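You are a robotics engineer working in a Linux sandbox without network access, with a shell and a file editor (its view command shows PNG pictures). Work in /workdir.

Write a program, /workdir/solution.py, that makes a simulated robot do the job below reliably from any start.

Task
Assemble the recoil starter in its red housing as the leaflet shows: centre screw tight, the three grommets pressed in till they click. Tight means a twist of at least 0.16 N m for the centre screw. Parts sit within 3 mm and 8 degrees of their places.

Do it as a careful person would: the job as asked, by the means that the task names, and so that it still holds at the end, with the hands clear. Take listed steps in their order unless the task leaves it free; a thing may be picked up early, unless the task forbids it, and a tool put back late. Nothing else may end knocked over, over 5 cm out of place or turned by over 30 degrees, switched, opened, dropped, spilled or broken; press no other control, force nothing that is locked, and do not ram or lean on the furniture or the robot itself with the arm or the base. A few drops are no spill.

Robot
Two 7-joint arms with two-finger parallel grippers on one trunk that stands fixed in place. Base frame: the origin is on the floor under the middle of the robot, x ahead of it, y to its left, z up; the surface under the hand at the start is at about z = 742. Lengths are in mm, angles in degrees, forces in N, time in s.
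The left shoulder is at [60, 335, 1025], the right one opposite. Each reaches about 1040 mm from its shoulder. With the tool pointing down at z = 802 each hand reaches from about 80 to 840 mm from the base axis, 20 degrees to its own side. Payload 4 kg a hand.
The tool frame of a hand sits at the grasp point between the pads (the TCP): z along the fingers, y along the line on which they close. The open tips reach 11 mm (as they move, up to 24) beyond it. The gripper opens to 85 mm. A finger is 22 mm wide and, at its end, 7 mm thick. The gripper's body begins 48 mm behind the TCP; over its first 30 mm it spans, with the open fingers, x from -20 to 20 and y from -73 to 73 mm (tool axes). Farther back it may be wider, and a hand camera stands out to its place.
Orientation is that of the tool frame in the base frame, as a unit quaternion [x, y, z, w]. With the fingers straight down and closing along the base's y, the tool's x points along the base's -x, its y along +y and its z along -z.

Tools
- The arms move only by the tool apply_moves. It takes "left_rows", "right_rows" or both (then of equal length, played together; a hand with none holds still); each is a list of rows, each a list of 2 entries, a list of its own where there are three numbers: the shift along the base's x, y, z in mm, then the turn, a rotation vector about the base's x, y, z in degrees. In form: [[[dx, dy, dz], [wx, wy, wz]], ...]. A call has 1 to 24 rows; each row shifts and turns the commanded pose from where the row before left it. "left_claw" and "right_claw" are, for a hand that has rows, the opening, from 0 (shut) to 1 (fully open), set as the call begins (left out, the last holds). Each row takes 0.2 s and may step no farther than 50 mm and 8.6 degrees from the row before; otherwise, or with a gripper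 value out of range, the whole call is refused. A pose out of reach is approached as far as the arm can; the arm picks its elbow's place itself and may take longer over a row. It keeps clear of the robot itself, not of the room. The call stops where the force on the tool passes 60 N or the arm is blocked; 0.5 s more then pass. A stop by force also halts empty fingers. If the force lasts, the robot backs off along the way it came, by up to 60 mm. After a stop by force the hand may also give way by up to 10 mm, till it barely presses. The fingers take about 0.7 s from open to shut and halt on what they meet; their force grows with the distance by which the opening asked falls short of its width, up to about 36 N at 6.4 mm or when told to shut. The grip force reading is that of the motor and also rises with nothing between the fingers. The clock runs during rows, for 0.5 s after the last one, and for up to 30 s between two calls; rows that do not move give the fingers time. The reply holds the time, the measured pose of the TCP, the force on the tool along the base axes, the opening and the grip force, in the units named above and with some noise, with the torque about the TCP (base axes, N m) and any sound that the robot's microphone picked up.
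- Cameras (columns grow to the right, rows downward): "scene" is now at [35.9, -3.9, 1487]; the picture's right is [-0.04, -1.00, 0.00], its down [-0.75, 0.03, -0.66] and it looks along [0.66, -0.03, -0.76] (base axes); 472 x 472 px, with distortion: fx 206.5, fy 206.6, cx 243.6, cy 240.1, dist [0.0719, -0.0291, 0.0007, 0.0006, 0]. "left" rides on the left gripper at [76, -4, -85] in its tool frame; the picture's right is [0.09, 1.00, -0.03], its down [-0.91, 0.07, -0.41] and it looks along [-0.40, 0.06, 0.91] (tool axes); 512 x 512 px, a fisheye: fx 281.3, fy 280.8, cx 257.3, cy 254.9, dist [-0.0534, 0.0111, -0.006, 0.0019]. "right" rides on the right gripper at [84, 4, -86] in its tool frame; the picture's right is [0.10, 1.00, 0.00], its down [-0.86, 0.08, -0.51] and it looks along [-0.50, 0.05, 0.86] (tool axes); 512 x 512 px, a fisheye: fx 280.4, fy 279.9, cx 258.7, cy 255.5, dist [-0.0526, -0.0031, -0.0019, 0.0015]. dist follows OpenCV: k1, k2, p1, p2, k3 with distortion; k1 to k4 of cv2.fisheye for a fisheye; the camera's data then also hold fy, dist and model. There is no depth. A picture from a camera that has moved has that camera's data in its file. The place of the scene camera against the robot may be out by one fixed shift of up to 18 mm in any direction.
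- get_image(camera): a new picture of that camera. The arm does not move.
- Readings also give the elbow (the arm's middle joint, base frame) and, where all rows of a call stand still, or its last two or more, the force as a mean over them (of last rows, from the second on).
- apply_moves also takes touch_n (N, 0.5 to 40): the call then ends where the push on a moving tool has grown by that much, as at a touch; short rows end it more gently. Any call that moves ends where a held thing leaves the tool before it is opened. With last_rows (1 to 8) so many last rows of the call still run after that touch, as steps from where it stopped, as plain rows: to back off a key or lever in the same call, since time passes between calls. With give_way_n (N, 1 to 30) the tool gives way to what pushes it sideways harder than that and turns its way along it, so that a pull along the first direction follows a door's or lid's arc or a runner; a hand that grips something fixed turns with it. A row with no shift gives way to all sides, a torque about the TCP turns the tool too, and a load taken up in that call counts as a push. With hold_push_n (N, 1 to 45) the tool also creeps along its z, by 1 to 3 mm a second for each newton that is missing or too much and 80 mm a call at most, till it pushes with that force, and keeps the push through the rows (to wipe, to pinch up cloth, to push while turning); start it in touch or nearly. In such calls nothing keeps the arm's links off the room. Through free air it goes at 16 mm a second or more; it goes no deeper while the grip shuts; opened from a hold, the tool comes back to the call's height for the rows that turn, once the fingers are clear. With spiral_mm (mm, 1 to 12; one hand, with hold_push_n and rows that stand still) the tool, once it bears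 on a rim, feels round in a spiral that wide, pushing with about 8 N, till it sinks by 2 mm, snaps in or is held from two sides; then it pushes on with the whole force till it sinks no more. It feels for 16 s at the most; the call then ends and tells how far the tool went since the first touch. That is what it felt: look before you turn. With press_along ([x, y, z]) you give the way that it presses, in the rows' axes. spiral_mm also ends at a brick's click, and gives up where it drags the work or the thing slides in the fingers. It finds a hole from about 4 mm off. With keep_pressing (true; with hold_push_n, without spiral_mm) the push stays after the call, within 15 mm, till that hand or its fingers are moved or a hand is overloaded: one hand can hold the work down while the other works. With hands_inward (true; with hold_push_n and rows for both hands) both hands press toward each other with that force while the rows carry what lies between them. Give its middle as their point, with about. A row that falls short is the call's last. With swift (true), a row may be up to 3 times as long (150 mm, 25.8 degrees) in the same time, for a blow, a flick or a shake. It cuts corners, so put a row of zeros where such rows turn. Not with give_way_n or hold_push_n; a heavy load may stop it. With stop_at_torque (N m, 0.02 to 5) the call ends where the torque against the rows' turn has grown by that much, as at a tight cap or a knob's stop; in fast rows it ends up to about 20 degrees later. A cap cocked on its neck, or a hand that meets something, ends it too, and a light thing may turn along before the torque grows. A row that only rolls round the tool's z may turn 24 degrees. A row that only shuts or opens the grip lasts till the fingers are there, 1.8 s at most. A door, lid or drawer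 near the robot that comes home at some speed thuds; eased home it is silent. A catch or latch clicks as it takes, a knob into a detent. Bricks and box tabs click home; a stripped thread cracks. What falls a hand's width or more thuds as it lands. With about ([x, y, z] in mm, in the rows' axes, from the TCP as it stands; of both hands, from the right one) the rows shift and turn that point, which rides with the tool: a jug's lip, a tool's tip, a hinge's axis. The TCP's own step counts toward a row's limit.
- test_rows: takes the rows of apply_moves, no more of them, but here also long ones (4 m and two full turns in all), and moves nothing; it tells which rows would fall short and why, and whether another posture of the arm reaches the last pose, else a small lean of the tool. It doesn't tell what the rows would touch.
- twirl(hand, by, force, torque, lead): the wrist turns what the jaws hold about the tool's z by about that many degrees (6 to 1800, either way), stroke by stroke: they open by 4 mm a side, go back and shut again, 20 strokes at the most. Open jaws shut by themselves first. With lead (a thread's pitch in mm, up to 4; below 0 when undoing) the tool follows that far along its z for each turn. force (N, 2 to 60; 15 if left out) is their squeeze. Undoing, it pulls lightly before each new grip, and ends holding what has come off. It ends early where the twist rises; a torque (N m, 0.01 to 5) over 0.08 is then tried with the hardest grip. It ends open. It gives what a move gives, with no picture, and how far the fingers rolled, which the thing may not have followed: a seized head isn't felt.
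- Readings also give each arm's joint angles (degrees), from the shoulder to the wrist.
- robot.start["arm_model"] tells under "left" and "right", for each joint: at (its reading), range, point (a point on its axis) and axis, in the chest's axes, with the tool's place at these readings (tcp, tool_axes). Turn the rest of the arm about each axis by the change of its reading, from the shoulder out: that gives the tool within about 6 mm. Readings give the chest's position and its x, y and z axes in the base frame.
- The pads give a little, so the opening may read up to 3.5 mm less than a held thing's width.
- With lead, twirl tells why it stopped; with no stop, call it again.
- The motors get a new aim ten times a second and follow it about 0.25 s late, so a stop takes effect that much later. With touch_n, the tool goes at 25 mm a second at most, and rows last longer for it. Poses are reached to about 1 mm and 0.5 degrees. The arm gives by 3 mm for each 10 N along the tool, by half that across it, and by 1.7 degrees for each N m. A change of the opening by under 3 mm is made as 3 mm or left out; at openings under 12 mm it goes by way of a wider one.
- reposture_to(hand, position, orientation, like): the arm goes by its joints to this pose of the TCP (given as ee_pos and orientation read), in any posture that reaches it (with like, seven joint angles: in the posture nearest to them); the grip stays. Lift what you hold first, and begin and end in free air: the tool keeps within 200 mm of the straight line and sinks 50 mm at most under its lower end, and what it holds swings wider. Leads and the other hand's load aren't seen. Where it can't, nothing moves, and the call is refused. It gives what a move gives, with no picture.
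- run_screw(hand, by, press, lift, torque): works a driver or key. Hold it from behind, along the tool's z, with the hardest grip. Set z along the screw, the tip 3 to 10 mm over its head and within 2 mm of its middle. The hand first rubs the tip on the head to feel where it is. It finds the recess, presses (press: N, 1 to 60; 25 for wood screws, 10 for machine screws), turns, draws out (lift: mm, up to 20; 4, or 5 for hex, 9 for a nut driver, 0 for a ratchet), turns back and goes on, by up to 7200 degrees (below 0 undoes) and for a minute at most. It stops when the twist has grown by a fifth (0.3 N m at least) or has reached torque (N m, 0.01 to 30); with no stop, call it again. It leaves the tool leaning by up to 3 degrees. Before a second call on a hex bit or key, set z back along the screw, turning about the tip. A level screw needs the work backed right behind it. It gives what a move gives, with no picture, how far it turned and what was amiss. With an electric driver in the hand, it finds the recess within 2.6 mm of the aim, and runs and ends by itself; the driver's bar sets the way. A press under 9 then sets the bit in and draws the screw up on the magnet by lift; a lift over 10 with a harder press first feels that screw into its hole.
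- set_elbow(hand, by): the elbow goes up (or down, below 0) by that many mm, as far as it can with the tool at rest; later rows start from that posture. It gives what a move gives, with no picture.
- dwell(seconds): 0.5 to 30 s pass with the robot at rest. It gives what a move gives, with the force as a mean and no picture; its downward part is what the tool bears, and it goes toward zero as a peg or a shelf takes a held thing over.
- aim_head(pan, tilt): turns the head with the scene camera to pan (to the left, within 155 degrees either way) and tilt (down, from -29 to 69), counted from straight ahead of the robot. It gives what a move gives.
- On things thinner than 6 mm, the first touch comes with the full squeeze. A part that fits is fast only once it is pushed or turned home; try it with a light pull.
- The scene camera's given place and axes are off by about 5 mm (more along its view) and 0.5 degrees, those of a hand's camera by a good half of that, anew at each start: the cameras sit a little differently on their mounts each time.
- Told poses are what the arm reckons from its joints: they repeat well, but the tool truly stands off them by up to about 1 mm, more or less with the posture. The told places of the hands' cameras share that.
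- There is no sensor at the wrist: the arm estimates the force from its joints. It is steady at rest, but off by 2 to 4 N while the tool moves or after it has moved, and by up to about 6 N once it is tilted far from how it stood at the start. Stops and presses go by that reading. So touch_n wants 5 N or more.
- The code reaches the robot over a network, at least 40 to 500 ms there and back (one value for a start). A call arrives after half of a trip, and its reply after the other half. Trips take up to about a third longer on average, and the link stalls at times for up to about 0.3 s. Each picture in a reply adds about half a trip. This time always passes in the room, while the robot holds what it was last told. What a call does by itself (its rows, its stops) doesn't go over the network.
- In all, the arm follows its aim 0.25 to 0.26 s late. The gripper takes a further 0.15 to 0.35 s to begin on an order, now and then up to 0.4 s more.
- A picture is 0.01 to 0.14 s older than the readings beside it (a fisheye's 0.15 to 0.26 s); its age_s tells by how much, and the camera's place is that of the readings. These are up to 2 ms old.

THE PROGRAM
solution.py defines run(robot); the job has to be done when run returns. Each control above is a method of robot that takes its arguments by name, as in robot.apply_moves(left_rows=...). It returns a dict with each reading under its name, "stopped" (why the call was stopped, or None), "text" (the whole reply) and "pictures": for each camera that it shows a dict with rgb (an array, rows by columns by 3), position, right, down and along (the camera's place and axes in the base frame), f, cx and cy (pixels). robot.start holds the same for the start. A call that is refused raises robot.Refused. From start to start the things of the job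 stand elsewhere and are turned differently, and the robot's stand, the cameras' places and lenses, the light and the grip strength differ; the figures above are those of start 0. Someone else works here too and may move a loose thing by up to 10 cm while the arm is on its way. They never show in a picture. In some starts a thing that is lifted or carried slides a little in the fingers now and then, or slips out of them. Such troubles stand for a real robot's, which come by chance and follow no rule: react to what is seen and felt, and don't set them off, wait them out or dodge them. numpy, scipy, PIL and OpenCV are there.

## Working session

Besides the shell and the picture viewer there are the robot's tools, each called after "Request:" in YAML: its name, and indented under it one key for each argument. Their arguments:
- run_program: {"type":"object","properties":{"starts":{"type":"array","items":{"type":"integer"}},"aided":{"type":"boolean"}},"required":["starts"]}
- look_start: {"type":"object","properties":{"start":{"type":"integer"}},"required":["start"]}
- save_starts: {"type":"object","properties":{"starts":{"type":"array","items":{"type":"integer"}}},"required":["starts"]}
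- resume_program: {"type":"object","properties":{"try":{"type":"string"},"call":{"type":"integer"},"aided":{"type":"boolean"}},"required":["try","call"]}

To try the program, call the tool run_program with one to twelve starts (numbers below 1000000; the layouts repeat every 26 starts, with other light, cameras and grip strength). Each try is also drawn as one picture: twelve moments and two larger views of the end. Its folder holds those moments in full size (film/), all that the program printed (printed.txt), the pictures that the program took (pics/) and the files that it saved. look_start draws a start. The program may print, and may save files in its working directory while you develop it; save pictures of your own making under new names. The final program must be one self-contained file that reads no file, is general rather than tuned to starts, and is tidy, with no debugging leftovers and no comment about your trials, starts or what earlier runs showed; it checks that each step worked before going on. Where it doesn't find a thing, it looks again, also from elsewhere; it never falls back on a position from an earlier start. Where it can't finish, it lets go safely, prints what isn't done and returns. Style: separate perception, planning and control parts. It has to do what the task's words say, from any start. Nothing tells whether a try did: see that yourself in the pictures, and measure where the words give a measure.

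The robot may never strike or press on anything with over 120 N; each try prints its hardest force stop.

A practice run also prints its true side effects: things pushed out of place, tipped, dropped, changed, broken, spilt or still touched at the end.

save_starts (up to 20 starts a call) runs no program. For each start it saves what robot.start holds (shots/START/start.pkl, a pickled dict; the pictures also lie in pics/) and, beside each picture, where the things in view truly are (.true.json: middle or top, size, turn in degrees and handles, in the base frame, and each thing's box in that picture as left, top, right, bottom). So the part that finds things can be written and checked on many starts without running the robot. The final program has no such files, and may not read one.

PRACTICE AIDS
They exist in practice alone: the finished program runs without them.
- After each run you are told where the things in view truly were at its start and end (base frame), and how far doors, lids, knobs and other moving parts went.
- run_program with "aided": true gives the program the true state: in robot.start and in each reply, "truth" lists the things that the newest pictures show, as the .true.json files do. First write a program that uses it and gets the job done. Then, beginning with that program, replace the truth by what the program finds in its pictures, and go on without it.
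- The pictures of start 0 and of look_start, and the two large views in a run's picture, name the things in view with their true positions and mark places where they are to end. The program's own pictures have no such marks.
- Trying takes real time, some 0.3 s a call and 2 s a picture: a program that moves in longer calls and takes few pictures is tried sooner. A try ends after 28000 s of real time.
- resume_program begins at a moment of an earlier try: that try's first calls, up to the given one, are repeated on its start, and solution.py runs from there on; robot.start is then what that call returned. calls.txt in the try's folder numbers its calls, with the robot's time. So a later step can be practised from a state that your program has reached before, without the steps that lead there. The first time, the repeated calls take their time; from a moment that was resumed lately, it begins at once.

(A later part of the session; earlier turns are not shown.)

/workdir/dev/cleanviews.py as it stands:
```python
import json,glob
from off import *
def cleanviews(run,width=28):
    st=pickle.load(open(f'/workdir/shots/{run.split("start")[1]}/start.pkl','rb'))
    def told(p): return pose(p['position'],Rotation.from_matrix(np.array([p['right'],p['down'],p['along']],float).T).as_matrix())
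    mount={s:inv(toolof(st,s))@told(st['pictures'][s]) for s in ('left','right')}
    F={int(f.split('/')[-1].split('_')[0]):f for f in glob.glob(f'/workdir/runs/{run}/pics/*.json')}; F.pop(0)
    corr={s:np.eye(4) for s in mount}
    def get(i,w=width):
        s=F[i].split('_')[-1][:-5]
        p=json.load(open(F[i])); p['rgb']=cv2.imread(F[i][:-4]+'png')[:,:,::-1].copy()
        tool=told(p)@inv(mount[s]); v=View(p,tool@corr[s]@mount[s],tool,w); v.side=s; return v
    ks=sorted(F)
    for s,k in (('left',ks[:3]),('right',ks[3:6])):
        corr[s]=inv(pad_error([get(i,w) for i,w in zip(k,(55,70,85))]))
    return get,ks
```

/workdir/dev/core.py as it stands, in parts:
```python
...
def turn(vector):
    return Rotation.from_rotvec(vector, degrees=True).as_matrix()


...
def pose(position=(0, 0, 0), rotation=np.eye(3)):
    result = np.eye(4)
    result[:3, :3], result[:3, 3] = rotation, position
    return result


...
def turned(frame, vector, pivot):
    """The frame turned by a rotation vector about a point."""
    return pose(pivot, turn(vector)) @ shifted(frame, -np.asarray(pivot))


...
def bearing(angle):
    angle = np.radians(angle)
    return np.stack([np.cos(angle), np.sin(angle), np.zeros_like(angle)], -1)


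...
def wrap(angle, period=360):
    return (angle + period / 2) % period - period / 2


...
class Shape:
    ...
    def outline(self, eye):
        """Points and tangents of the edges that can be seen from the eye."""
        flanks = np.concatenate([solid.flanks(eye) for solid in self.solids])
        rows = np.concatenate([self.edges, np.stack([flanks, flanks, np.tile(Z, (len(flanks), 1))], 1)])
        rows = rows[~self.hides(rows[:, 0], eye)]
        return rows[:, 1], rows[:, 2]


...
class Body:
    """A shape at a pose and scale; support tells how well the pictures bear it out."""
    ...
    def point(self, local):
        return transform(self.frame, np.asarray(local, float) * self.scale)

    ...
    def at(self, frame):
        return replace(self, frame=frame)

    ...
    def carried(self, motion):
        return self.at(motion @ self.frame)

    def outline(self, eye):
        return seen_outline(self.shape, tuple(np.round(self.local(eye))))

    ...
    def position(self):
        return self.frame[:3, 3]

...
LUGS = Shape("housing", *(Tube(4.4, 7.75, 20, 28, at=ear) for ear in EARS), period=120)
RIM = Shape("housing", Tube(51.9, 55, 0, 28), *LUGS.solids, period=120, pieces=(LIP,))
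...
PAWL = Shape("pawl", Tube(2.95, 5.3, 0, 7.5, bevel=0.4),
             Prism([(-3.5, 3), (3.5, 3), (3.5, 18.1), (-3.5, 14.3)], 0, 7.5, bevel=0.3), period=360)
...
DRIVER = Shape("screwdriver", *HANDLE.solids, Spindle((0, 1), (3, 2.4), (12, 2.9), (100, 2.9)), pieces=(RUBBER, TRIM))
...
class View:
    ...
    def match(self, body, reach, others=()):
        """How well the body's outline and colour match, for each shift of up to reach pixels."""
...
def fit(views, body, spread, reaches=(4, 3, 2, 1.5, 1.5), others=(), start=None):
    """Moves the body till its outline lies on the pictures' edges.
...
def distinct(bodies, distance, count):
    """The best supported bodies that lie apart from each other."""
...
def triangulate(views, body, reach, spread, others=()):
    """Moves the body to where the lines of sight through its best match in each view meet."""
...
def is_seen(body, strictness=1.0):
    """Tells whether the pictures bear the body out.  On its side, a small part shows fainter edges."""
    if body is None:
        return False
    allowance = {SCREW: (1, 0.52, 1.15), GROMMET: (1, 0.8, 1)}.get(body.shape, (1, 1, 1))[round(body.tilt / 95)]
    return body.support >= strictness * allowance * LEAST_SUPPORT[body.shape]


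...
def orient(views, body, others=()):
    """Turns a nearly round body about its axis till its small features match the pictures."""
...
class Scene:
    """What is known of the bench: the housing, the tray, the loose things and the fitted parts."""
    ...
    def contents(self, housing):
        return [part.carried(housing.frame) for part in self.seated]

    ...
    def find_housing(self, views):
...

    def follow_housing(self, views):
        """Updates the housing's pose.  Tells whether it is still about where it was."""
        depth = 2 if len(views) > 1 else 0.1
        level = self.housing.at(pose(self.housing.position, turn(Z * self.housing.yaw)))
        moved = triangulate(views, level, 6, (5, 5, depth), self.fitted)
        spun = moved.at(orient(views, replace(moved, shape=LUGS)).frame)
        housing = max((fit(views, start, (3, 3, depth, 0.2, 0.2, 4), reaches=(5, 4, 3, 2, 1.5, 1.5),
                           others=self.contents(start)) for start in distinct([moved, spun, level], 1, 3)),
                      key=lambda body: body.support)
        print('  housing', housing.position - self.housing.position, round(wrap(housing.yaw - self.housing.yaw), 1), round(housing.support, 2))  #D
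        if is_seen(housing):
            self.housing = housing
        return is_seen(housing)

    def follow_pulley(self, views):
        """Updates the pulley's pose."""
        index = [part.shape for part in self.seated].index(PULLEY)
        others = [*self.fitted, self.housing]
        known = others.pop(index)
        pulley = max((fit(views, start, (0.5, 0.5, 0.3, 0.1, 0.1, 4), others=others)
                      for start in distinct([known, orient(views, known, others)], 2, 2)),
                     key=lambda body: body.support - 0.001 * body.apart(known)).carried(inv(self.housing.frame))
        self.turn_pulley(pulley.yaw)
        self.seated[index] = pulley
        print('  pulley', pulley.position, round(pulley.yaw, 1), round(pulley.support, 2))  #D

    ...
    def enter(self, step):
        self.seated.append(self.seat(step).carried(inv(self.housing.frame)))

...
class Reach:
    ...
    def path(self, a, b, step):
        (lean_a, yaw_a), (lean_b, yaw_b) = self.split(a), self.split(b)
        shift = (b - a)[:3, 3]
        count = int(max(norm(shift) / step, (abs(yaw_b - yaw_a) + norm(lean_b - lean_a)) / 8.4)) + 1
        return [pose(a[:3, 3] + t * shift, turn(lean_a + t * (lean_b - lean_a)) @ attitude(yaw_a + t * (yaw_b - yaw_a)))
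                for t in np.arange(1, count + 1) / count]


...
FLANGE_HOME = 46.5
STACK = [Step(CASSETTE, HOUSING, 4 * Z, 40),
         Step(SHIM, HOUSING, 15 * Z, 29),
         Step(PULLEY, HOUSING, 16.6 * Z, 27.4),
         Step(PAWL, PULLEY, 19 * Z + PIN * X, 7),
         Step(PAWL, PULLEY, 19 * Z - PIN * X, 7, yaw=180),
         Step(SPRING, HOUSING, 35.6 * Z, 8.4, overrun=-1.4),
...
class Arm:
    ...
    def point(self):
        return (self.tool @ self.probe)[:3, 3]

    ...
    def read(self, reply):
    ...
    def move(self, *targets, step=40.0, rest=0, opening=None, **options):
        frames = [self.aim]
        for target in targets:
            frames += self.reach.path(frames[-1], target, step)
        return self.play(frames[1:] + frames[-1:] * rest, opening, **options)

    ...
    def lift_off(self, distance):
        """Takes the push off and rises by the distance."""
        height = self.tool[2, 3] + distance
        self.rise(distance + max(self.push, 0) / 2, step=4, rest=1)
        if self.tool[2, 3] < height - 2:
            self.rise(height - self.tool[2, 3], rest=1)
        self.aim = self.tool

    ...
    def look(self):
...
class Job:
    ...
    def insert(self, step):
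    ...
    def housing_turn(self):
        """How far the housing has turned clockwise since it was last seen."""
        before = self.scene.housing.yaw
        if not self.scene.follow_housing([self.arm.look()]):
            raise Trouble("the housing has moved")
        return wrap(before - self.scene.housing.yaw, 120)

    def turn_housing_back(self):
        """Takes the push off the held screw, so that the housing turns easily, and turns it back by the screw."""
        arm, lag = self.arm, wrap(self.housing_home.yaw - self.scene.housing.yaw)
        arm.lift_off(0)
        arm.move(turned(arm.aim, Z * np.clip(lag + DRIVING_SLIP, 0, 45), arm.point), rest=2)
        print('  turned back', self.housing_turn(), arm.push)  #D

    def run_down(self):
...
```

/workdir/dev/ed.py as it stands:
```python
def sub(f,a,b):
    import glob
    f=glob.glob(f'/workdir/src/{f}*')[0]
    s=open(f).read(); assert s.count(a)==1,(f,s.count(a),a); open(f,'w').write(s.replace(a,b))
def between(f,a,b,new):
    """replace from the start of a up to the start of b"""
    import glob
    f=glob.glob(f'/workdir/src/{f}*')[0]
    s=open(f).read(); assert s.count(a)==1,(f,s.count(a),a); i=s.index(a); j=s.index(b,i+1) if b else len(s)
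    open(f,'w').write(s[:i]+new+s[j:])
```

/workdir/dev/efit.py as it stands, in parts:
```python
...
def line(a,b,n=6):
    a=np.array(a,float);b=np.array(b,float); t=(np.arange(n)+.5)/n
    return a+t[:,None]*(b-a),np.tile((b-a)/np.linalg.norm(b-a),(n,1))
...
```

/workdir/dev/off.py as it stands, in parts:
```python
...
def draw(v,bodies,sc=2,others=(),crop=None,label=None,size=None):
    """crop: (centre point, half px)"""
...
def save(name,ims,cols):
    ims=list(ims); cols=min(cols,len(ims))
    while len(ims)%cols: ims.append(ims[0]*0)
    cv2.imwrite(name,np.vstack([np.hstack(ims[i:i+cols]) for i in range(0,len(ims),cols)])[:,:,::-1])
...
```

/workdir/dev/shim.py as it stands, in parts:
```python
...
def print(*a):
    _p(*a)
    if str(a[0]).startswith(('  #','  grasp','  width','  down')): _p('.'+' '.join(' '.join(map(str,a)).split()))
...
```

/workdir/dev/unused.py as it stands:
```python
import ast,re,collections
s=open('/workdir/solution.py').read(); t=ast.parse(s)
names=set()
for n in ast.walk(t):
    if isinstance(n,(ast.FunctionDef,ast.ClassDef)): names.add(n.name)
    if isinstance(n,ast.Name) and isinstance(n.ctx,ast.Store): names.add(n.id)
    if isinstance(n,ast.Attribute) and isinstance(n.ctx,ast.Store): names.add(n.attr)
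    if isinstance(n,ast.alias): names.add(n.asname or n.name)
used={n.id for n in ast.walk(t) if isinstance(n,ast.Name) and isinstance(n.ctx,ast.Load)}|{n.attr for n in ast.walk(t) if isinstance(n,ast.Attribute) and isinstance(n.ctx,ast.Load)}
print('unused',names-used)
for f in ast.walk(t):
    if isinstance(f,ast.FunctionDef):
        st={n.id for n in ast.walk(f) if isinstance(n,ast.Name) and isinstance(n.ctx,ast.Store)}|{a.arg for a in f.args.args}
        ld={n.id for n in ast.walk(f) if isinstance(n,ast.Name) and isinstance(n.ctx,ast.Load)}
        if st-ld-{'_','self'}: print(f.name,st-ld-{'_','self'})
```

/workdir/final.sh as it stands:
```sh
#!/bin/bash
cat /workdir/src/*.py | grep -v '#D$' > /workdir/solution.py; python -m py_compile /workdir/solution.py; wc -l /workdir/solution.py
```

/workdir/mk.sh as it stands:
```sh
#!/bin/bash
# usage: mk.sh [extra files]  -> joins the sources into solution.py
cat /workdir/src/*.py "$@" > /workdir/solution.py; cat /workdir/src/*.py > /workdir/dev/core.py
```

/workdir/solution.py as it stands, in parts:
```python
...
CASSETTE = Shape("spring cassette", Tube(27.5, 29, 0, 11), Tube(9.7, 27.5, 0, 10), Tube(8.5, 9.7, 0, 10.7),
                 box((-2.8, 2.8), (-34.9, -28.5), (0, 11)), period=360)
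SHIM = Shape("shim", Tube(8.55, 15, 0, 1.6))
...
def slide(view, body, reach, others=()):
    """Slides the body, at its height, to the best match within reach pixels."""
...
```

```bash
cd /workdir && cp dev/core.py /tmp/core_old.py && cat > /tmp/e.py <<'EOF'
import sys; sys.path.insert(0,'/workdir/dev')
from ed import *
between('25','    def follow_housing(self, views):',"        print('  housing'",'''    def housing_guesses(self, views, housing):
        """The likeliest poses of the housing, if it has slid and turned on the bench."""
        def scored(body):
            return replace(body, support=sum(view.match(body, 0, self.contents(body)).item() for view in views))

        rim = replace(housing, shape=RIM)
        rims = [scored(triangulate(views, rim.spun(yaw), 10, (9, 9, 0.05), self.fitted)) for yaw in range(-48, 49, 6)]
        return [housing.at(rim.frame) for rim in distinct(rims, 2, 3)]

    def follow_housing(self, views):
        """Updates the housing's pose.  Tells whether it is still about where it was."""
        def best(starts, *rivals):
            return max([*rivals, *(fit(views, start, (3, 3, depth, 0.2, 0.2, 4), reaches=(5, 4, 3, 2, 1.5, 1.5),
                                       others=self.contents(start)) for start in starts)],
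                       key=lambda body: body.support)

        depth = 2 if len(views) > 1 else 0.1
        level = self.housing.at(pose(self.housing.position, turn(Z * self.housing.yaw)))
        moved = triangulate(views, level, 6, (5, 5, depth), self.fitted)
        spun = moved.at(orient(views, replace(moved, shape=LUGS)).frame)
        housing = best(distinct([moved, spun, level], 1, 3))
        if not is_seen(housing, 1.6):
            housing = best(self.housing_guesses(views, level), housing)
''')
sub('50',"        print('  turned back', self.housing_turn(), arm.push)  #D\n","        self.scene.follow_housing([arm.look()])\n")
EOF
python /tmp/e.py && ./mk.sh && cat > /tmp/r4.py <<'EOF'
import sys,io,contextlib,re; sys.path.insert(0,'/workdir/dev')
from cleanviews import *
import core
src=open('/tmp/core_old.py').read(); i=src.index('    def follow_housing(self, views):\n        """Updates'); j=src.index('    def follow_pulley')
ns=dict(vars(core)); exec('class O:\n'+src[i:j],ns); old=ns['O'].follow_housing
def quiet(f,*a):
    with contextlib.redirect_stdout(io.StringIO()): return f(*a)
SETS={'227':((328,331),333,512,[(544,546),*range(560,579,6),(582,584),(590,592),612,630,(634,636),*range(658,679,2),(682,684),(691,693),707,709,711]),
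      '211':((374,376),378,639,[(702,704),*range(721,746,2),(750,752),*range(768,787,2)]),
      '215':(None,389,596,[(627,629),*range(649,666,2)]),
      '208':(None,376,530,[(585,587),601,603,605,607])}
rng=np.random.default_rng(1)
for name in sys.argv[1:]:
    get,ks=cleanviews('058_start'+name); pair,a,b,seq=SETS[name]
    sc=Scene(); sc.find_housing([get(i,w) for i,w in zip(ks[:6],(55,70,85)*2)]); print(name,'yaw',sc.housing.yaw)
    for s in STACK: sc.enter(s)
    down=[k for k in ks if a<=k<=b]; stats=np.zeros((2,3),int); T0=time.time()
    first=next(x for x in seq if isinstance(x,int)); drv=None; line=[]
    for ids in down+seq:
        ids=(ids,) if isinstance(ids,int) else ids
        if ids[0]<=b:
            n=ks.index(ids[0]); vs=[get(ids[0],10 if min(ks[n+1]-ks[n],ks[n]-ks[n-1])<5 or ids[0]==b else 22)]
        else:
            drv=drv or Body(DRIVER,pose(sc.housing.point((FLANGE_HOME+4)*Z)),1.0).carried(inv(get(first).tool))
            vs=[get(i) for i in ids]
            for v in vs: v.held=[drv.carried(v.tool)]
        ok=quiet(sc.follow_housing,vs); T=sc.housing
        line.append(f'{ids[-1]}:{T.yaw:.0f}/{T.support:.2f}'+('' if ok else 'LOST')+(f'{T.position.round(0)}' if len(ids)>1 or ids[0] in (a,b) else ''))
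        if not ok: continue
        for k in range(8 if len(ids)>1 else 1):
            d=bearing(rng.uniform(0,360))*rng.uniform(2,8); y=rng.uniform(-33,33)
            for m,f in enumerate((old,Scene.follow_housing)):
                sc.housing=T.moved(d).spun(y); ok=quiet(f,sc,vs)
                good=norm(sc.housing.position-T.position)<1.2 and abs(wrap(sc.housing.yaw-T.yaw))<1.5
                stats[m,0 if ok and good else 1 if ok else 2]+=1
                if m and ok and not good: line.append(f'[WRONG {(sc.housing.position-T.position).round(1)} {wrap(sc.housing.yaw-T.yaw):.0f} {sc.housing.support:.2f}]')
        sc.housing=T
    print(' '.join(line)); print('right/wrong/lost old',stats[0],'new',stats[1],round(time.time()-T0))
EOF
(./py /tmp/r4.py 227 208 > /tmp/o1 2>&1 & ./py /tmp/r4.py 211 215 > /tmp/o2 2>&1; wait); cat /tmp/o1 /tmp/o2
```

```text
  find housing [687.34 -31.93 735.42] 0.954 0.64
227 yaw -107.4552244768784
333:-107/0.79[689. -30. 735.] 348:-107/0.77 364:-108/0.79 382:-108/0.77 399:-108/0.78 415:-108/0.78 432:-108/0.75 449:-108/0.77 465:-108/0.79 474:-108/0.81 476:-108/0.82 478:-108/0.80 480:-108/0.81 482:-108/0.83 484:-108/0.84 490:-108/0.78 502:-108/0.83 504:-108/0.82 506:-108/0.80 508:-109/0.81 510:-110/0.82 512:-138/0.83[691. -25. 735.] 546:-107/0.82[691. -24. 736.] 560:-107/0.83 566:-107/0.82 572:-107/0.82 578:-107/0.78 584:-108/0.80[692. -21. 736.] 592:-108/0.80[692. -21. 735.] 612:-108/0.81 630:-109/0.80 636:-108/0.81[691. -16. 736.] [WRONG [ 0.5  0.2 -1.1] -0 0.78] 658:-109/0.83 660:-110/0.78 662:-110/0.77 664:-110/0.81 666:-111/0.82 668:-114/0.80 670:-122/0.81 672:-130/0.82 674:-138/0.81 676:-145/0.84 678:-153/0.82 684:-155/0.80[690. -11. 736.] 693:-155/0.78[690. -10. 736.] 707:-158/0.84 709:-166/0.82 711:-174/0.81
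right/wrong/lost old [77  8  5] new [88  1  1] 92
  find housing [651.93  14.35 740.55] 1.018 0.7
208 yaw -87.69261694652529
376:-88/0.83[655.  14. 741.] 392:-88/0.83 410:-88/0.84 428:-89/0.83 444:-89/0.82 460:-89/0.82 477:-90/0.82 495:-91/0.81 511:-91/0.82 520:-91/0.82 522:-91/0.81 524:-91/0.76 526:-91/0.83 528:-91/0.83 530:-120/0.85[661.  18. 741.] 587:-87/0.78[659.  19. 742.] 601:-87/0.81 603:-88/0.78 605:-94/0.76 607:-101/0.77
right/wrong/lost old [24  2  1] new [27  0  0] 24
  find housing [669.16  37.94 749.07] 0.926 0.73
211 yaw -96.34667943758303
378:-96/0.82[669.  37. 749.] 396:-97/0.81 412:-97/0.79 430:-97/0.81 447:-97/0.79 462:-97/0.80 478:-98/0.79 495:-98/0.78 504:-98/0.80 506:-98/0.79 508:-98/0.80 510:-98/0.81 512:-99/0.81 514:-99/0.81 521:-98/0.79 532:-98/0.80 534:-98/0.80 536:-98/0.81 538:-98/0.79 540:-98/0.81 542:-98/0.81 548:-98/0.78 560:-98/0.79 562:-98/0.78 564:-98/0.82 566:-98/0.80 568:-98/0.82 570:-98/0.83 576:-98/0.81 583:-98/0.82 585:-98/0.80 587:-99/0.77 591:-98/0.81 593:-99/0.74 595:-99/0.82 601:-99/0.78 612:-98/0.75 615:-98/0.80 617:-98/0.79 619:-100/0.81 621:-100/0.71 623:-100/0.80 630:-100/0.78 639:-125/0.76[674.  46. 749.] 704:-120/0.82[679.  39. 750.] 721:-120/0.82 723:-120/0.84 725:-121/0.84 727:-121/0.83 729:-121/0.83 731:-121/0.80 733:-121/0.78 735:-121/0.76 737:-121/0.79 739:-121/0.73 741:-121/0.70 743:-121/0.76 745:-121/0.77 752:-121/0.82[679.  40. 750.] 768:-121/0.83 770:-121/0.85 772:-121/0.84 774:-121/0.82 776:-121/0.83 778:-121/0.81 780:-121/0.80 782:-123/0.77 784:-129/0.77 786:-135/0.76
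right/wrong/lost old [74  5  4] new [83  0  0] 70
  find housing [620.14  74.96 731.12] 0.948 0.69
215 yaw -88.8185518529493
389:-89/0.80[624.  77. 731.] 406:-89/0.79 424:-89/0.78 439:-89/0.77 455:-89/0.77 470:-89/0.76 487:-89/0.78 504:-91/0.78 513:-91/0.78 515:-91/0.83 517:-91/0.76 519:-91/0.82 521:-91/0.72 523:-91/0.83 529:-91/0.77 540:-91/0.79 542:-91/0.81 545:-91/0.78 547:-91/0.83 549:-91/0.73 551:-91/0.81 557:-91/0.78 566:-91/0.77 569:-91/0.82 571:-92/0.80 [WRONG [ 0.  0. -0.] -4 0.51] 573:-91/0.81 576:-92/0.70 578:-92/0.81 584:-92/0.79 596:-116/0.79[628.  86. 732.] 629:-94/0.83[628.  87. 731.] 649:-94/0.85 651:-94/0.84 653:-94/0.82 655:-94/0.82 657:-94/0.80 659:-95/0.81 661:-98/0.80 663:-105/0.80 665:-112/0.80
right/wrong/lost old [43  1  3] new [46  1  0] 37
```

```bash
cd /workdir && cat > /tmp/e.py <<'EOF'
import sys; sys.path.insert(0,'/workdir/dev')
from ed import *
sub('50',"        arm.lift_off(0)\n        arm.move(turned(arm.aim, Z * np.clip(lag","        arm.lift_off(1)\n        arm.move(turned(arm.aim, Z * np.clip(lag")
EOF
python /tmp/e.py && ./mk.sh && cat > dev/endcheck.py <<'EOF'
# endcheck.py RUN... : for each pawl, the late views that show most of it, with its seat drawn in
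import io,contextlib
from cleanviews import *
ims=[]
for run in sys.argv[1:]:
    get,ks=cleanviews(run); sc=Scene()
    with contextlib.redirect_stdout(io.StringIO()):
        sc.find_housing([get(i,w) for i,w in zip(ks[:6],(55,70,85)*2)])
        for s in STACK: sc.enter(s)
        sc.find_housing([get(i,85) for i in ks[-2:]]); sc.follow_housing([get(i,85) for i in ks[-2:]])
    late=[(i,get(i,85)) for i in ks[-26:]]; H=sc.housing
    ims.append(draw(late[-1][1],[],crop=(H.middle,int(80*280/norm(H.middle-late[-1][1].eye))),size=250,label=run[-3:]))
    for pawl in [p for p in sc.fitted if p.shape is PAWL]:
        oth=[b for b in sc.bodies() if b.shape is not PAWL]
        best=sorted(late,key=lambda iv:-len(iv[1].outline(pawl,oth)[0])/norm(iv[1].eye-pawl.middle)**2.5)[0]
        for bodies in ([],[pawl]):
            i,v=best; ims.append(draw(v,bodies,others=oth,crop=(pawl.middle,int(30*280/norm(pawl.middle-v.eye))),size=250,label=str(i)))
save('/tmp/a.png',ims,5)
EOF
time ./py dev/endcheck.py 058_start{208,211,215,227,231,232}
```

```text
real	1m6.129s
user	1m4.877s
sys	0m0.500s
```

View /tmp/a.png

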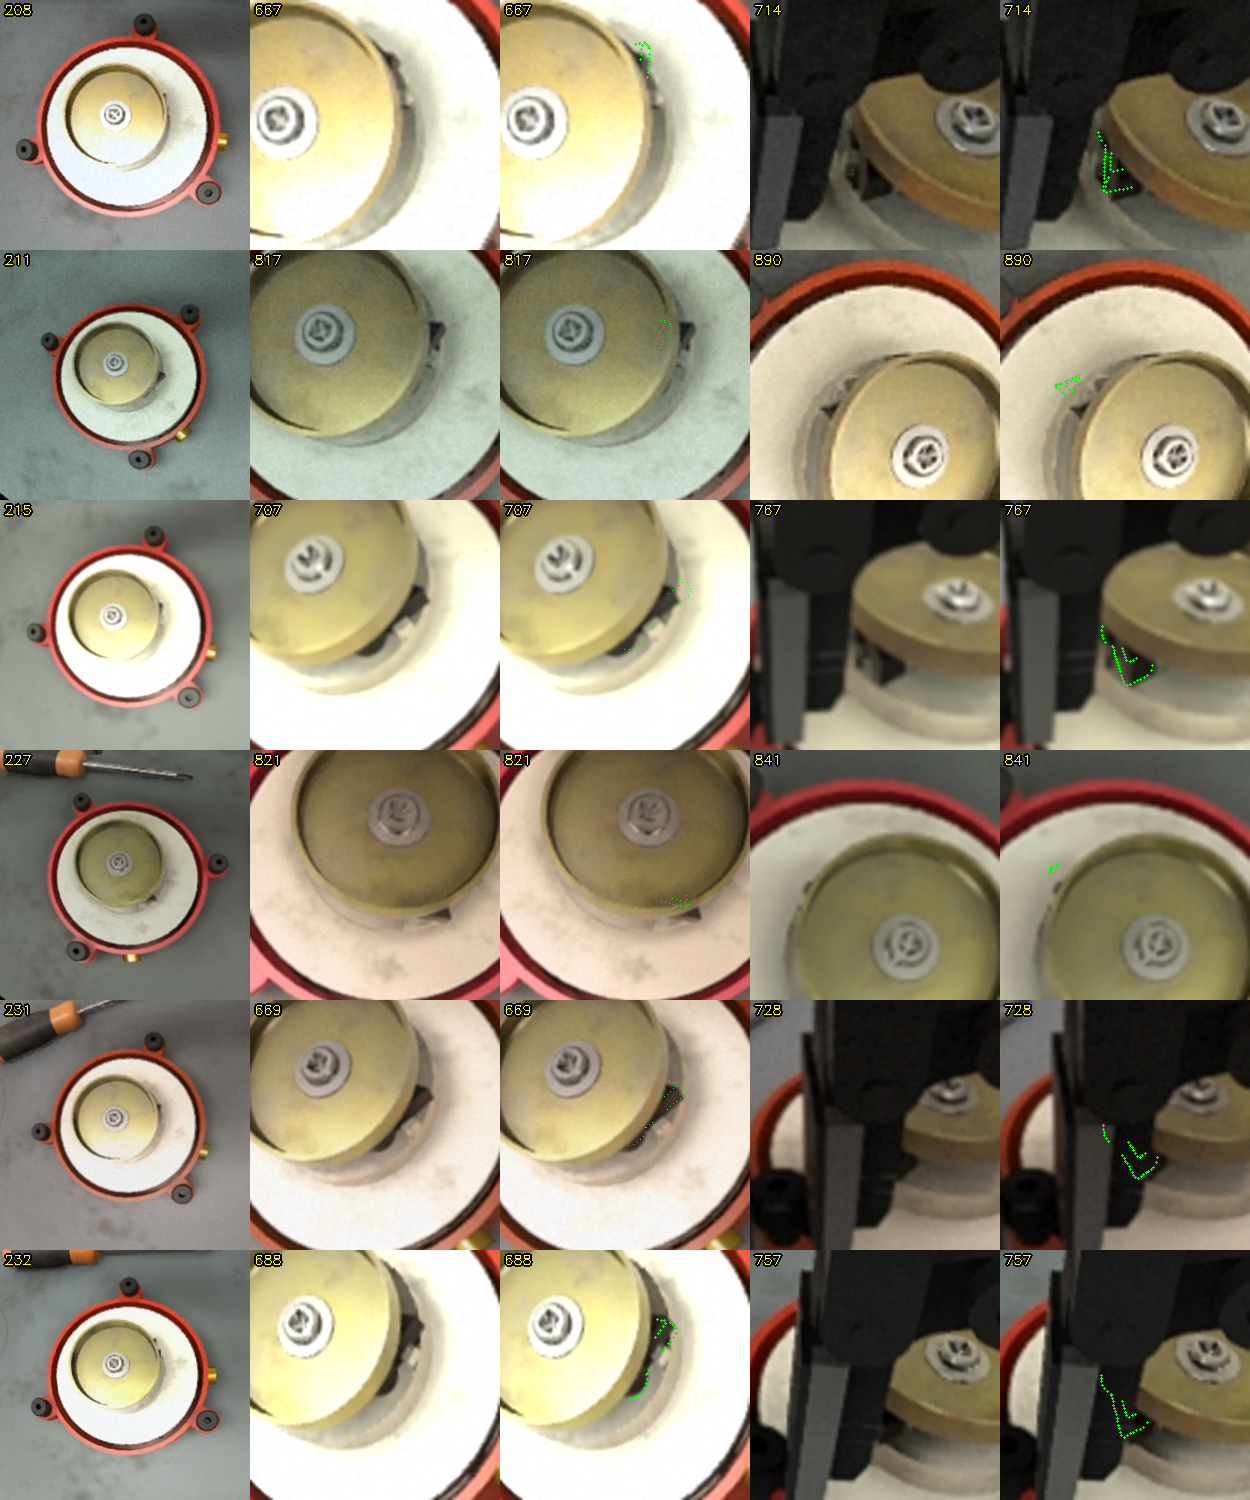

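```bash
cd /workdir && ./final.sh && python dev/unused.py; awk 'length>120' solution.py; grep -n "print(" solution.py; grep -n "#D" src/*.py | grep -v "^\S*\s*print(" | cut -c1-150; grep -n "#D" src/*.py | grep -E "look\(|housing_turn|follow_" | cut -c1-150; sed -n '/def turn_housing_back/,/def run_down/p' solution.py
```

```text
2489 /workdir/solution.py
unused {'_'}
girth {'height'}
outline {'eye'}
sees {'others'}
tools {'pinch'}
1837:                print(f"The {self.side} arm stays in its posture ({refusal}).")
2455:            print(f"Trying to {name}: {trouble}.")
2485:        print("Not done: " + ", ".join(task[0] for task in tasks) + "." if tasks else "The starter is assembled.")
src/25_scene.py:339:        if part: print('  see', part.shape.name[-6:], part.position, round(part.tilt), round(part.yaw), round(part.support, 2))  #
src/50_task.py:556:            if not isinstance(trouble, Trouble): import traceback; print('  BUG', traceback.format_exc())  #D
src/50_task.py:585:        final_views(self)  #D
    def turn_housing_back(self):
        """Takes the push off the held screw, so that the housing turns easily, and turns it back by the screw."""
        arm, lag = self.arm, wrap(self.housing_home.yaw - self.scene.housing.yaw)
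        arm.lift_off(1)
        arm.move(turned(arm.aim, Z * np.clip(lag + DRIVING_SLIP, 0, 45), arm.point), rest=2)
        self.scene.follow_housing([arm.look()])

    def run_down(self):
```

Request:
run_program:
  starts: [209,213,217,218,220,226]

```text
start 209: the program ran to its end; ended at 1583 s after 781 calls; force stops 0; side effects: none; picture: runs/060_start209/film.png
truly, at the start (base frame, mm): red starter housing middle [540.0, 53.0, 762.0], turned -114.0 degrees; spring cassette middle [534.0, 364.0, 745.0], turned -40.0 degrees; starter shim middle [590.0, -65.0, 756.0], turned -86.0 degrees; white rope pulley middle [619.0, 250.0, 752.0], turned -99.0 degrees; black pawl middle [681.0, -50.0, 753.0], turned 9.0 degrees; black pawl middle [638.0, -84.0, 753.0], turned -15.0 degrees; friction spring middle [609.0, -111.0, 753.0], turned -121.0 degrees; gold friction plate middle [489.0, 194.0, 744.0], turned -75.0 degrees; centre screw middle [676.0, -101.0, 757.0], turned -84.0 degrees; rubber grommet middle [523.0, -65.0, 758.0], turned -87.0 degrees; rubber grommet middle [509.0, -123.0, 757.0], turned -107.0 degrees; rubber grommet middle [542.0, -141.0, 757.0], turned -82.0 degrees; new filter middle [492.0, 475.0, 764.0], turned -56.0 degrees; orange ring nut middle [619.0, -321.0, 750.0], turned -37.0 degrees; iron impeller middle [507.0, -420.0, 753.0], turned -41.0 degrees; scrap tray middle [657.0, 447.0, 755.0], turned -80.0 degrees
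truly, at the end (base frame, mm): red starter housing middle [549.0, 62.0, 762.0], turned -119.0 degrees; white rope pulley middle [542.0, 66.0, 768.0], turned -116.0 degrees; black pawl middle [540.0, 46.0, 777.0], turned -118.0 degrees; gold friction plate middle [542.0, 66.0, 786.0], turned -55.0 degrees; centre screw middle [542.0, 66.0, 780.0], turned -39.0 degrees; rubber grommet middle [541.0, 126.0, 767.0], turned -85.0 degrees; rubber grommet middle [595.0, 37.0, 767.0], turned -114.0 degrees; rubber grommet middle [491.0, 34.0, 767.0], turned -79.0 degrees; new filter middle [492.0, 475.0, 764.0], turned -56.0 degrees; iron impeller middle [507.0, -420.0, 753.0], turned -41.0 degrees; cream diffuser middle [496.0, -566.0, 765.0], turned -31.0 degrees; red neck ring middle [598.0, -401.0, 742.0]; orange ring nut middle [619.0, -321.0, 750.0], turned -37.0 degrees; scrap tray middle [657.0, 447.0, 755.0], turned -80.0 degrees; grey hose tail middle [724.0, -323.0, 762.0], turned -121.0 degrees; blue pump casing middle [702.0, -526.0, 774.0], turned -87.0 degrees
Trying to fit the rope pulley: the fingers missed the rope pulley.
The starter is assembled.

start 213: the program ran to its end; ended at 1478 s after 875 calls; force stops 0; side effects: none; picture: runs/060_start213/film.png
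truly, at the start (base frame, mm): red starter housing middle [581.0, 69.0, 766.0], turned -119.0 degrees; spring cassette middle [497.0, 217.0, 748.0], turned -33.0 degrees; starter shim middle [600.0, -54.0, 758.0], turned -81.0 degrees; white rope pulley middle [624.0, 287.0, 756.0], turned -90.0 degrees; black pawl middle [681.0, -24.0, 756.0], turned 0.0 degrees; black pawl middle [647.0, -56.0, 756.0], turned 8.0 degrees; friction spring middle [585.0, -104.0, 756.0], turned -93.0 degrees; gold friction plate middle [463.0, 332.0, 747.0], turned -86.0 degrees; centre screw middle [687.0, -71.0, 761.0], turned -76.0 degrees; rubber grommet middle [509.0, -35.0, 761.0], turned -92.0 degrees; rubber grommet middle [527.0, -71.0, 762.0], turned -86.0 degrees; rubber grommet middle [517.0, -126.0, 761.0], turned -67.0 degrees; scrap tray middle [617.0, 479.0, 758.0], turned -52.0 degrees; orange ring nut middle [582.0, -284.0, 753.0], turned -60.0 degrees; cross screwdriver middle [726.0, 152.0, 758.0], turned -102.0 degrees; new filter middle [483.0, 588.0, 768.0], turned -136.0 degrees
truly, at the end (base frame, mm): red starter housing middle [583.0, 79.0, 766.0], turned -131.0 degrees; white rope pulley middle [577.0, 84.0, 772.0], turned -127.0 degrees; black pawl middle [570.0, 65.0, 782.0], turned -124.0 degrees; gold friction plate middle [577.0, 84.0, 791.0], turned -97.0 degrees; centre screw middle [577.0, 83.0, 784.0], turned 131.0 degrees; rubber grommet middle [518.0, 63.0, 771.0], turned -84.0 degrees; rubber grommet middle [589.0, 144.0, 771.0], turned -56.0 degrees; rubber grommet middle [624.0, 43.0, 771.0], turned -113.0 degrees; iron impeller middle [509.0, -424.0, 756.0], turned -87.0 degrees; cream diffuser middle [520.0, -542.0, 768.0], turned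 -45.0 degrees; red neck ring middle [594.0, -397.0, 745.0]; orange ring nut middle [582.0, -284.0, 753.0], turned -60.0 degrees; new filter middle [483.0, 588.0, 768.0], turned -136.0 degrees; scrap tray middle [617.0, 479.0, 758.0], turned -52.0 degrees; grey hose tail middle [663.0, -383.0, 765.0], turned -36.0 degrees; blue pump casing middle [713.0, -492.0, 777.0], turned -86.0 degrees
Trying to fit the friction plate: the friction plate slipped out of the fingers.
Trying to put the screwdriver back: the screwdriver slipped out of the fingers.
The starter is assembled.

start 217: the program ran to its end; ended at 1564 s after 799 calls; force stops 0; side effects: none; picture: runs/060_start217/film.png
truly, at the start (base frame, mm): red starter housing middle [613.0, 41.0, 770.0], turned -89.0 degrees; spring cassette middle [493.0, 175.0, 753.0], turned -37.0 degrees; starter shim middle [624.0, -88.0, 763.0], turned -81.0 degrees; white rope pulley middle [665.0, 212.0, 760.0], turned -116.0 degrees; black pawl middle [696.0, -63.0, 761.0], turned 3.0 degrees; black pawl middle [636.0, -123.0, 761.0], turned 142.0 degrees; friction spring middle [652.0, -53.0, 761.0], turned -96.0 degrees; gold friction plate middle [569.0, 344.0, 752.0], turned -75.0 degrees; centre screw middle [700.0, -129.0, 769.0], turned -88.0 degrees; rubber grommet middle [535.0, -56.0, 765.0], turned -75.0 degrees; rubber grommet middle [538.0, -87.0, 765.0], turned -94.0 degrees; rubber grommet middle [544.0, -146.0, 766.0], turned -89.0 degrees; cross screwdriver middle [768.0, 162.0, 762.0], turned -88.0 degrees; scrap tray middle [693.0, 441.0, 762.0], turned -110.0 degrees; orange ring nut middle [625.0, -309.0, 759.0], turned -68.0 degrees; iron impeller middle [514.0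, -416.0, 761.0], turned -119.0 degrees
truly, at the end (base frame, mm): red starter housing middle [633.0, 59.0, 770.0], turned -104.0 degrees; white rope pulley middle [626.0, 61.0, 776.0], turned -104.0 degrees; black pawl middle [628.0, 42.0, 785.0], turned -100.0 degrees; gold friction plate middle [625.0, 61.0, 794.0], turned -160.0 degrees; centre screw middle [626.0, 61.0, 787.0], turned -78.0 degrees; rubber grommet middle [682.0, 46.0, 774.0], turned -60.0 degrees; rubber grommet middle [610.0, 117.0, 774.0], turned -97.0 degrees; rubber grommet middle [585.0, 19.0, 774.0], turned -81.0 degrees; iron impeller middle [514.0, -416.0, 761.0], turned -119.0 degrees; orange ring nut middle [625.0, -309.0, 759.0], turned -68.0 degrees; red neck ring middle [629.0, -386.0, 751.0]; new filter middle [539.0, 600.0, 776.0], turned -83.0 degrees; cream diffuser middle [522.0, -605.0, 773.0], turned -72.0 degrees; scrap tray middle [693.0, 441.0, 762.0], turned -110.0 degrees; blue pump casing middle [717.0, -555.0, 782.0], turned -129.0 degrees; grey hose tail middle [784.0, -412.0, 770.0], turned -38.0 degrees
The starter is assembled.

start 218: the program ran to its end; ended at 1635 s after 753 calls; force stops 0; side effects: none; picture: runs/060_start218/film.png
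truly, at the start (base frame, mm): red starter housing middle [590.0, 68.0, 759.0], turned -99.0 degrees; spring cassette middle [515.0, 190.0, 742.0], turned -51.0 degrees; starter shim middle [589.0, -69.0, 751.0], turned -93.0 degrees; white rope pulley middle [655.0, 229.0, 749.0], turned -95.0 degrees; black pawl middle [661.0, -66.0, 750.0], turned -8.0 degrees; black pawl middle [627.0, -59.0, 750.0], turned -8.0 degrees; friction spring middle [593.0, -116.0, 750.0], turned -89.0 degrees; gold friction plate middle [590.0, 342.0, 741.0], turned -81.0 degrees; centre screw middle [673.0, -114.0, 754.0], turned -81.0 degrees; rubber grommet middle [549.0, -52.0, 754.0], turned -90.0 degrees; rubber grommet middle [515.0, -106.0, 754.0], turned -85.0 degrees; rubber grommet middle [536.0, -141.0, 755.0], turned -88.0 degrees; orange ring nut middle [577.0, -298.0, 747.0], turned -33.0 degrees; new filter middle [455.0, 500.0, 763.0], turned -111.0 degrees; scrap tray middle [711.0, 477.0, 752.0], turned -103.0 degrees; cross screwdriver middle [730.0, 78.0, 751.0], turned -89.0 degrees
truly, at the end (base frame, mm): red starter housing middle [597.0, 68.0, 758.0], turned -108.0 degrees; white rope pulley middle [591.0, 70.0, 765.0], turned -106.0 degrees; black pawl middle [591.0, 50.0, 774.0], turned -106.0 degrees; gold friction plate middle [590.0, 70.0, 783.0], turned -80.0 degrees; centre screw middle [590.0, 70.0, 777.0], turned -95.0 degrees; rubber grommet middle [546.0, 30.0, 763.0], turned -118.0 degrees; rubber grommet middle [578.0, 128.0, 763.0], turned -82.0 degrees; rubber grommet middle [647.0, 51.0, 763.0], turned -66.0 degrees; new filter middle [455.0, 500.0, 763.0], turned -111.0 degrees; iron impeller middle [500.0, -472.0, 750.0], turned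 -59.0 degrees; orange ring nut middle [577.0, -298.0, 747.0], turned -33.0 degrees; cream diffuser middle [527.0, -573.0, 762.0], turned -81.0 degrees; red neck ring middle [671.0, -409.0, 739.0]; blue pump casing middle [679.0, -531.0, 771.0], turned -68.0 degrees; scrap tray middle [711.0, 477.0, 752.0], turned -103.0 degrees; grey hose tail middle [776.0, -381.0, 759.0], turned -135.0 degrees
Trying to fit the friction spring: the friction spring slipped out of the fingers.
The starter is assembled.

start 220: the program ran to its end; ended at 1461 s after 851 calls; force stops 0; side effects: none; picture: runs/060_start220/film.png
truly, at the start (base frame, mm): red starter housing middle [536.0, -6.0, 759.0], turned -90.0 degrees; spring cassette middle [517.0, 152.0, 743.0], turned -75.0 degrees; starter shim middle [576.0, -135.0, 753.0], turned -91.0 degrees; white rope pulley middle [635.0, 108.0, 750.0], turned -79.0 degrees; black pawl middle [570.0, -189.0, 751.0], turned -21.0 degrees; black pawl middle [664.0, -154.0, 751.0], turned -25.0 degrees; friction spring middle [606.0, -185.0, 751.0], turned -91.0 degrees; gold friction plate middle [531.0, 273.0, 742.0], turned -91.0 degrees; centre screw middle [639.0, -218.0, 755.0], turned -79.0 degrees; rubber grommet middle [490.0, -124.0, 755.0], turned -109.0 degrees; rubber grommet middle [511.0, -154.0, 756.0], turned -94.0 degrees; rubber grommet middle [509.0, -190.0, 756.0], turned -94.0 degrees; orange ring nut middle [556.0, -373.0, 748.0], turned -82.0 degrees; red neck ring middle [564.0, -499.0, 741.0]; grey hose tail middle [690.0, -429.0, 760.0], turned -78.0 degrees; iron impeller middle [465.0, -542.0, 751.0], turned -64.0 degrees
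truly, at the end (base frame, mm): red starter housing middle [540.0, 11.0, 759.0], turned -95.0 degrees; white rope pulley middle [533.0, 12.0, 766.0], turned -100.0 degrees; black pawl middle [535.0, -7.0, 775.0], turned -99.0 degrees; gold friction plate middle [533.0, 12.0, 784.0], turned -157.0 degrees; centre screw middle [533.0, 12.0, 777.0], turned -163.0 degrees; rubber grommet middle [591.0, 7.0, 764.0], turned -112.0 degrees; rubber grommet middle [500.0, -36.0, 764.0], turned -80.0 degrees; rubber grommet middle [509.0, 65.0, 764.0], turned -48.0 degrees; orange ring nut middle [556.0, -373.0, 748.0], turned -82.0 degrees; iron impeller middle [465.0, -542.0, 751.0], turned -64.0 degrees; new filter middle [584.0, 498.0, 763.0], turned -124.0 degrees; red neck ring middle [564.0, -499.0, 741.0]; cream diffuser middle [436.0, -640.0, 763.0], turned -108.0 degrees; grey hose tail middle [690.0, -429.0, 760.0], turned -78.0 degrees; scrap tray middle [709.0, 359.0, 753.0], turned -65.0 degrees; blue pump casing middle [633.0, -611.0, 772.0], turned -95.0 degrees
The starter is assembled.

start 226: the program ran to its end; ended at 1901 s after 938 calls; force stops 0; side effects: none; picture: runs/060_start226/film.png
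truly, at the start (base frame, mm): red starter housing middle [589.0, 16.0, 768.0], turned -101.0 degrees; spring cassette middle [468.0, 198.0, 751.0], turned -76.0 degrees; starter shim middle [591.0, -74.0, 763.0], turned -88.0 degrees; white rope pulley middle [719.0, 227.0, 759.0], turned -79.0 degrees; black pawl middle [674.0, -98.0, 759.0], turned -7.0 degrees; black pawl middle [642.0, -84.0, 759.0], turned 19.0 degrees; friction spring middle [603.0, -124.0, 760.0], turned -93.0 degrees; gold friction plate middle [580.0, 193.0, 750.0], turned -94.0 degrees; centre screw middle [670.0, -137.0, 767.0], turned -89.0 degrees; rubber grommet middle [524.0, -69.0, 764.0], turned -89.0 degrees; rubber grommet middle [504.0, -123.0, 763.0], turned -83.0 degrees; rubber grommet middle [525.0, -142.0, 764.0], turned -89.0 degrees; orange ring nut middle [527.0, -327.0, 757.0], turned -147.0 degrees; grey hose tail middle [674.0, -365.0, 769.0], turned -69.0 degrees; cross screwdriver middle [730.0, 27.0, 761.0], turned -92.0 degrees; red neck ring middle [632.0, -449.0, 749.0]
truly, at the end (base frame, mm): red starter housing middle [597.0, 16.0, 768.0], turned -116.0 degrees; white rope pulley middle [590.0, 20.0, 775.0], turned -116.0 degrees; black pawl middle [587.0, 0.0, 784.0], turned -113.0 degrees; gold friction plate middle [590.0, 19.0, 793.0], turned -92.0 degrees; centre screw middle [590.0, 19.0, 787.0], turned -158.0 degrees; rubber grommet middle [586.0, 79.0, 773.0], turned -74.0 degrees; rubber grommet middle [644.0, -7.0, 773.0], turned -93.0 degrees; rubber grommet middle [540.0, -14.0, 773.0], turned -171.0 degrees; orange ring nut middle [527.0, -327.0, 757.0], turned -147.0 degrees; new filter middle [526.0, 502.0, 770.0], turned -64.0 degrees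; iron impeller middle [562.0, -497.0, 759.0], turned -38.0 degrees; cream diffuser middle [488.0, -594.0, 772.0], turned -107.0 degrees; red neck ring middle [632.0, -449.0, 749.0]; grey hose tail middle [674.0, -365.0, 769.0], turned -69.0 degrees; scrap tray middle [700.0, 489.0, 762.0], turned -127.0 degrees; blue pump casing middle [680.0, -593.0, 780.0], turned -81.0 degrees
Trying to fit the spring cassette: the spring cassette slipped out of the fingers.
Trying to fit the spring cassette: the spring cassette slipped out of the fingers.
Trying to fit the rope pulley: the rope pulley slipped out of the fingers.
Trying to fit grommet 1: the grommet slipped out of the fingers.
Trying to fit grommet 1: the grommet slipped out of the fingers.
The starter is assembled.
```

Request:
save_starts:
  starts: [209,213,217,218,220,226]

```text
shots/209: start.pkl, pics/000_scene.true.json, pics/000_right.true.json, pics/000_left.true.json
shots/213: start.pkl, pics/000_scene.true.json, pics/000_right.true.json, pics/000_left.true.json
shots/217: start.pkl, pics/000_scene.true.json, pics/000_right.true.json, pics/000_left.true.json
shots/218: start.pkl, pics/000_scene.true.json, pics/000_right.true.json, pics/000_left.true.json
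shots/220: start.pkl, pics/000_scene.true.json, pics/000_right.true.json, pics/000_left.true.json
shots/226: start.pkl, pics/000_scene.true.json, pics/000_right.true.json, pics/000_left.true.json
```

```bash
cd /workdir && cp solution.py /tmp/solution_060.py && cat > dev/stages.py <<'EOF'
# stages.py RUN... : tracks the housing through a clean run; for each hidden part, shows the last view that shows it well
import io,contextlib
from cleanviews import *
def quiet(f,*a):
    with contextlib.redirect_stdout(io.StringIO()): return f(*a)
ims=[]
for run in sys.argv[2:]:
    get,ks=cleanviews(run); sc=Scene()
    quiet(sc.find_housing,[get(i,w) for i,w in zip(ks[:6],(55,70,85)*2)])
    first=ks[9:len(ks)*6//10]; V={i:get(i,85) for i in first}
    near=[i for i in first if norm((V[i].eye-sc.housing.position)[:2])<110]
    out=[]; after=0
    for n,step in enumerate(STACK[:6]):
        seat=sc.seat(step); cands=[]
        for i in [i for i in near if i>=after][:22]:
            s=slide(V[i],seat,8,sc.bodies()); cands.append((s.support,i))
        top=max(cands)[0]; i=max(i for s,i in cands if s>.85*top)
        if step.shape in (CASSETTE,SHIM): after=i
        if step.shape in (CASSETTE,SHIM) or n==4:
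            ims.append(draw(V[i],[],crop=(seat.point(0*Z) if n<4 else sc.housing.point(36*Z),int(42*280/norm(seat.middle-V[i].eye))),size=250,label=f'{run[-3:]} {i}'))
        sc.enter(step)
    for s in STACK[6:]: sc.enter(s)
    quiet(sc.find_housing,[get(i,85) for i in ks[-2:]])
    late=[(i,get(i,85)) for i in ks[-26:]]; H=sc.housing
    ims.append(draw(late[-1][1],[],crop=(H.middle,int(80*280/norm(H.middle-late[-1][1].eye))),size=250,label=run[-3:]))
    for pawl in [p for p in sc.fitted if p.shape is PAWL]:
        oth=[b for b in sc.bodies() if b.shape is not PAWL]
        late=[(i,get(i,20)) for i in ks[-45:]]
        i,v=sorted(late,key=lambda iv:-len(iv[1].outline(pawl,oth)[0])/max(norm(iv[1].eye-pawl.middle),190)**2*(norm(iv[1].eye-pawl.middle)>150))[0]
        ims.append(draw(v,[],crop=(H.point(36*Z),int(42*280/norm(pawl.middle-v.eye))),size=250,label=str(i)))
save(sys.argv[1],ims,6)
EOF
(./py dev/stages.py /tmp/s1.png 060_start{209,213,217} & ./py dev/stages.py /tmp/s2.png 060_start{218,220,226}; wait); python -c "
import cv2,numpy as np
cv2.imwrite('/tmp/a.png',np.vstack([cv2.imread('/tmp/s1.png'),cv2.imread('/tmp/s2.png')]))"
```

```text
(no output)
```

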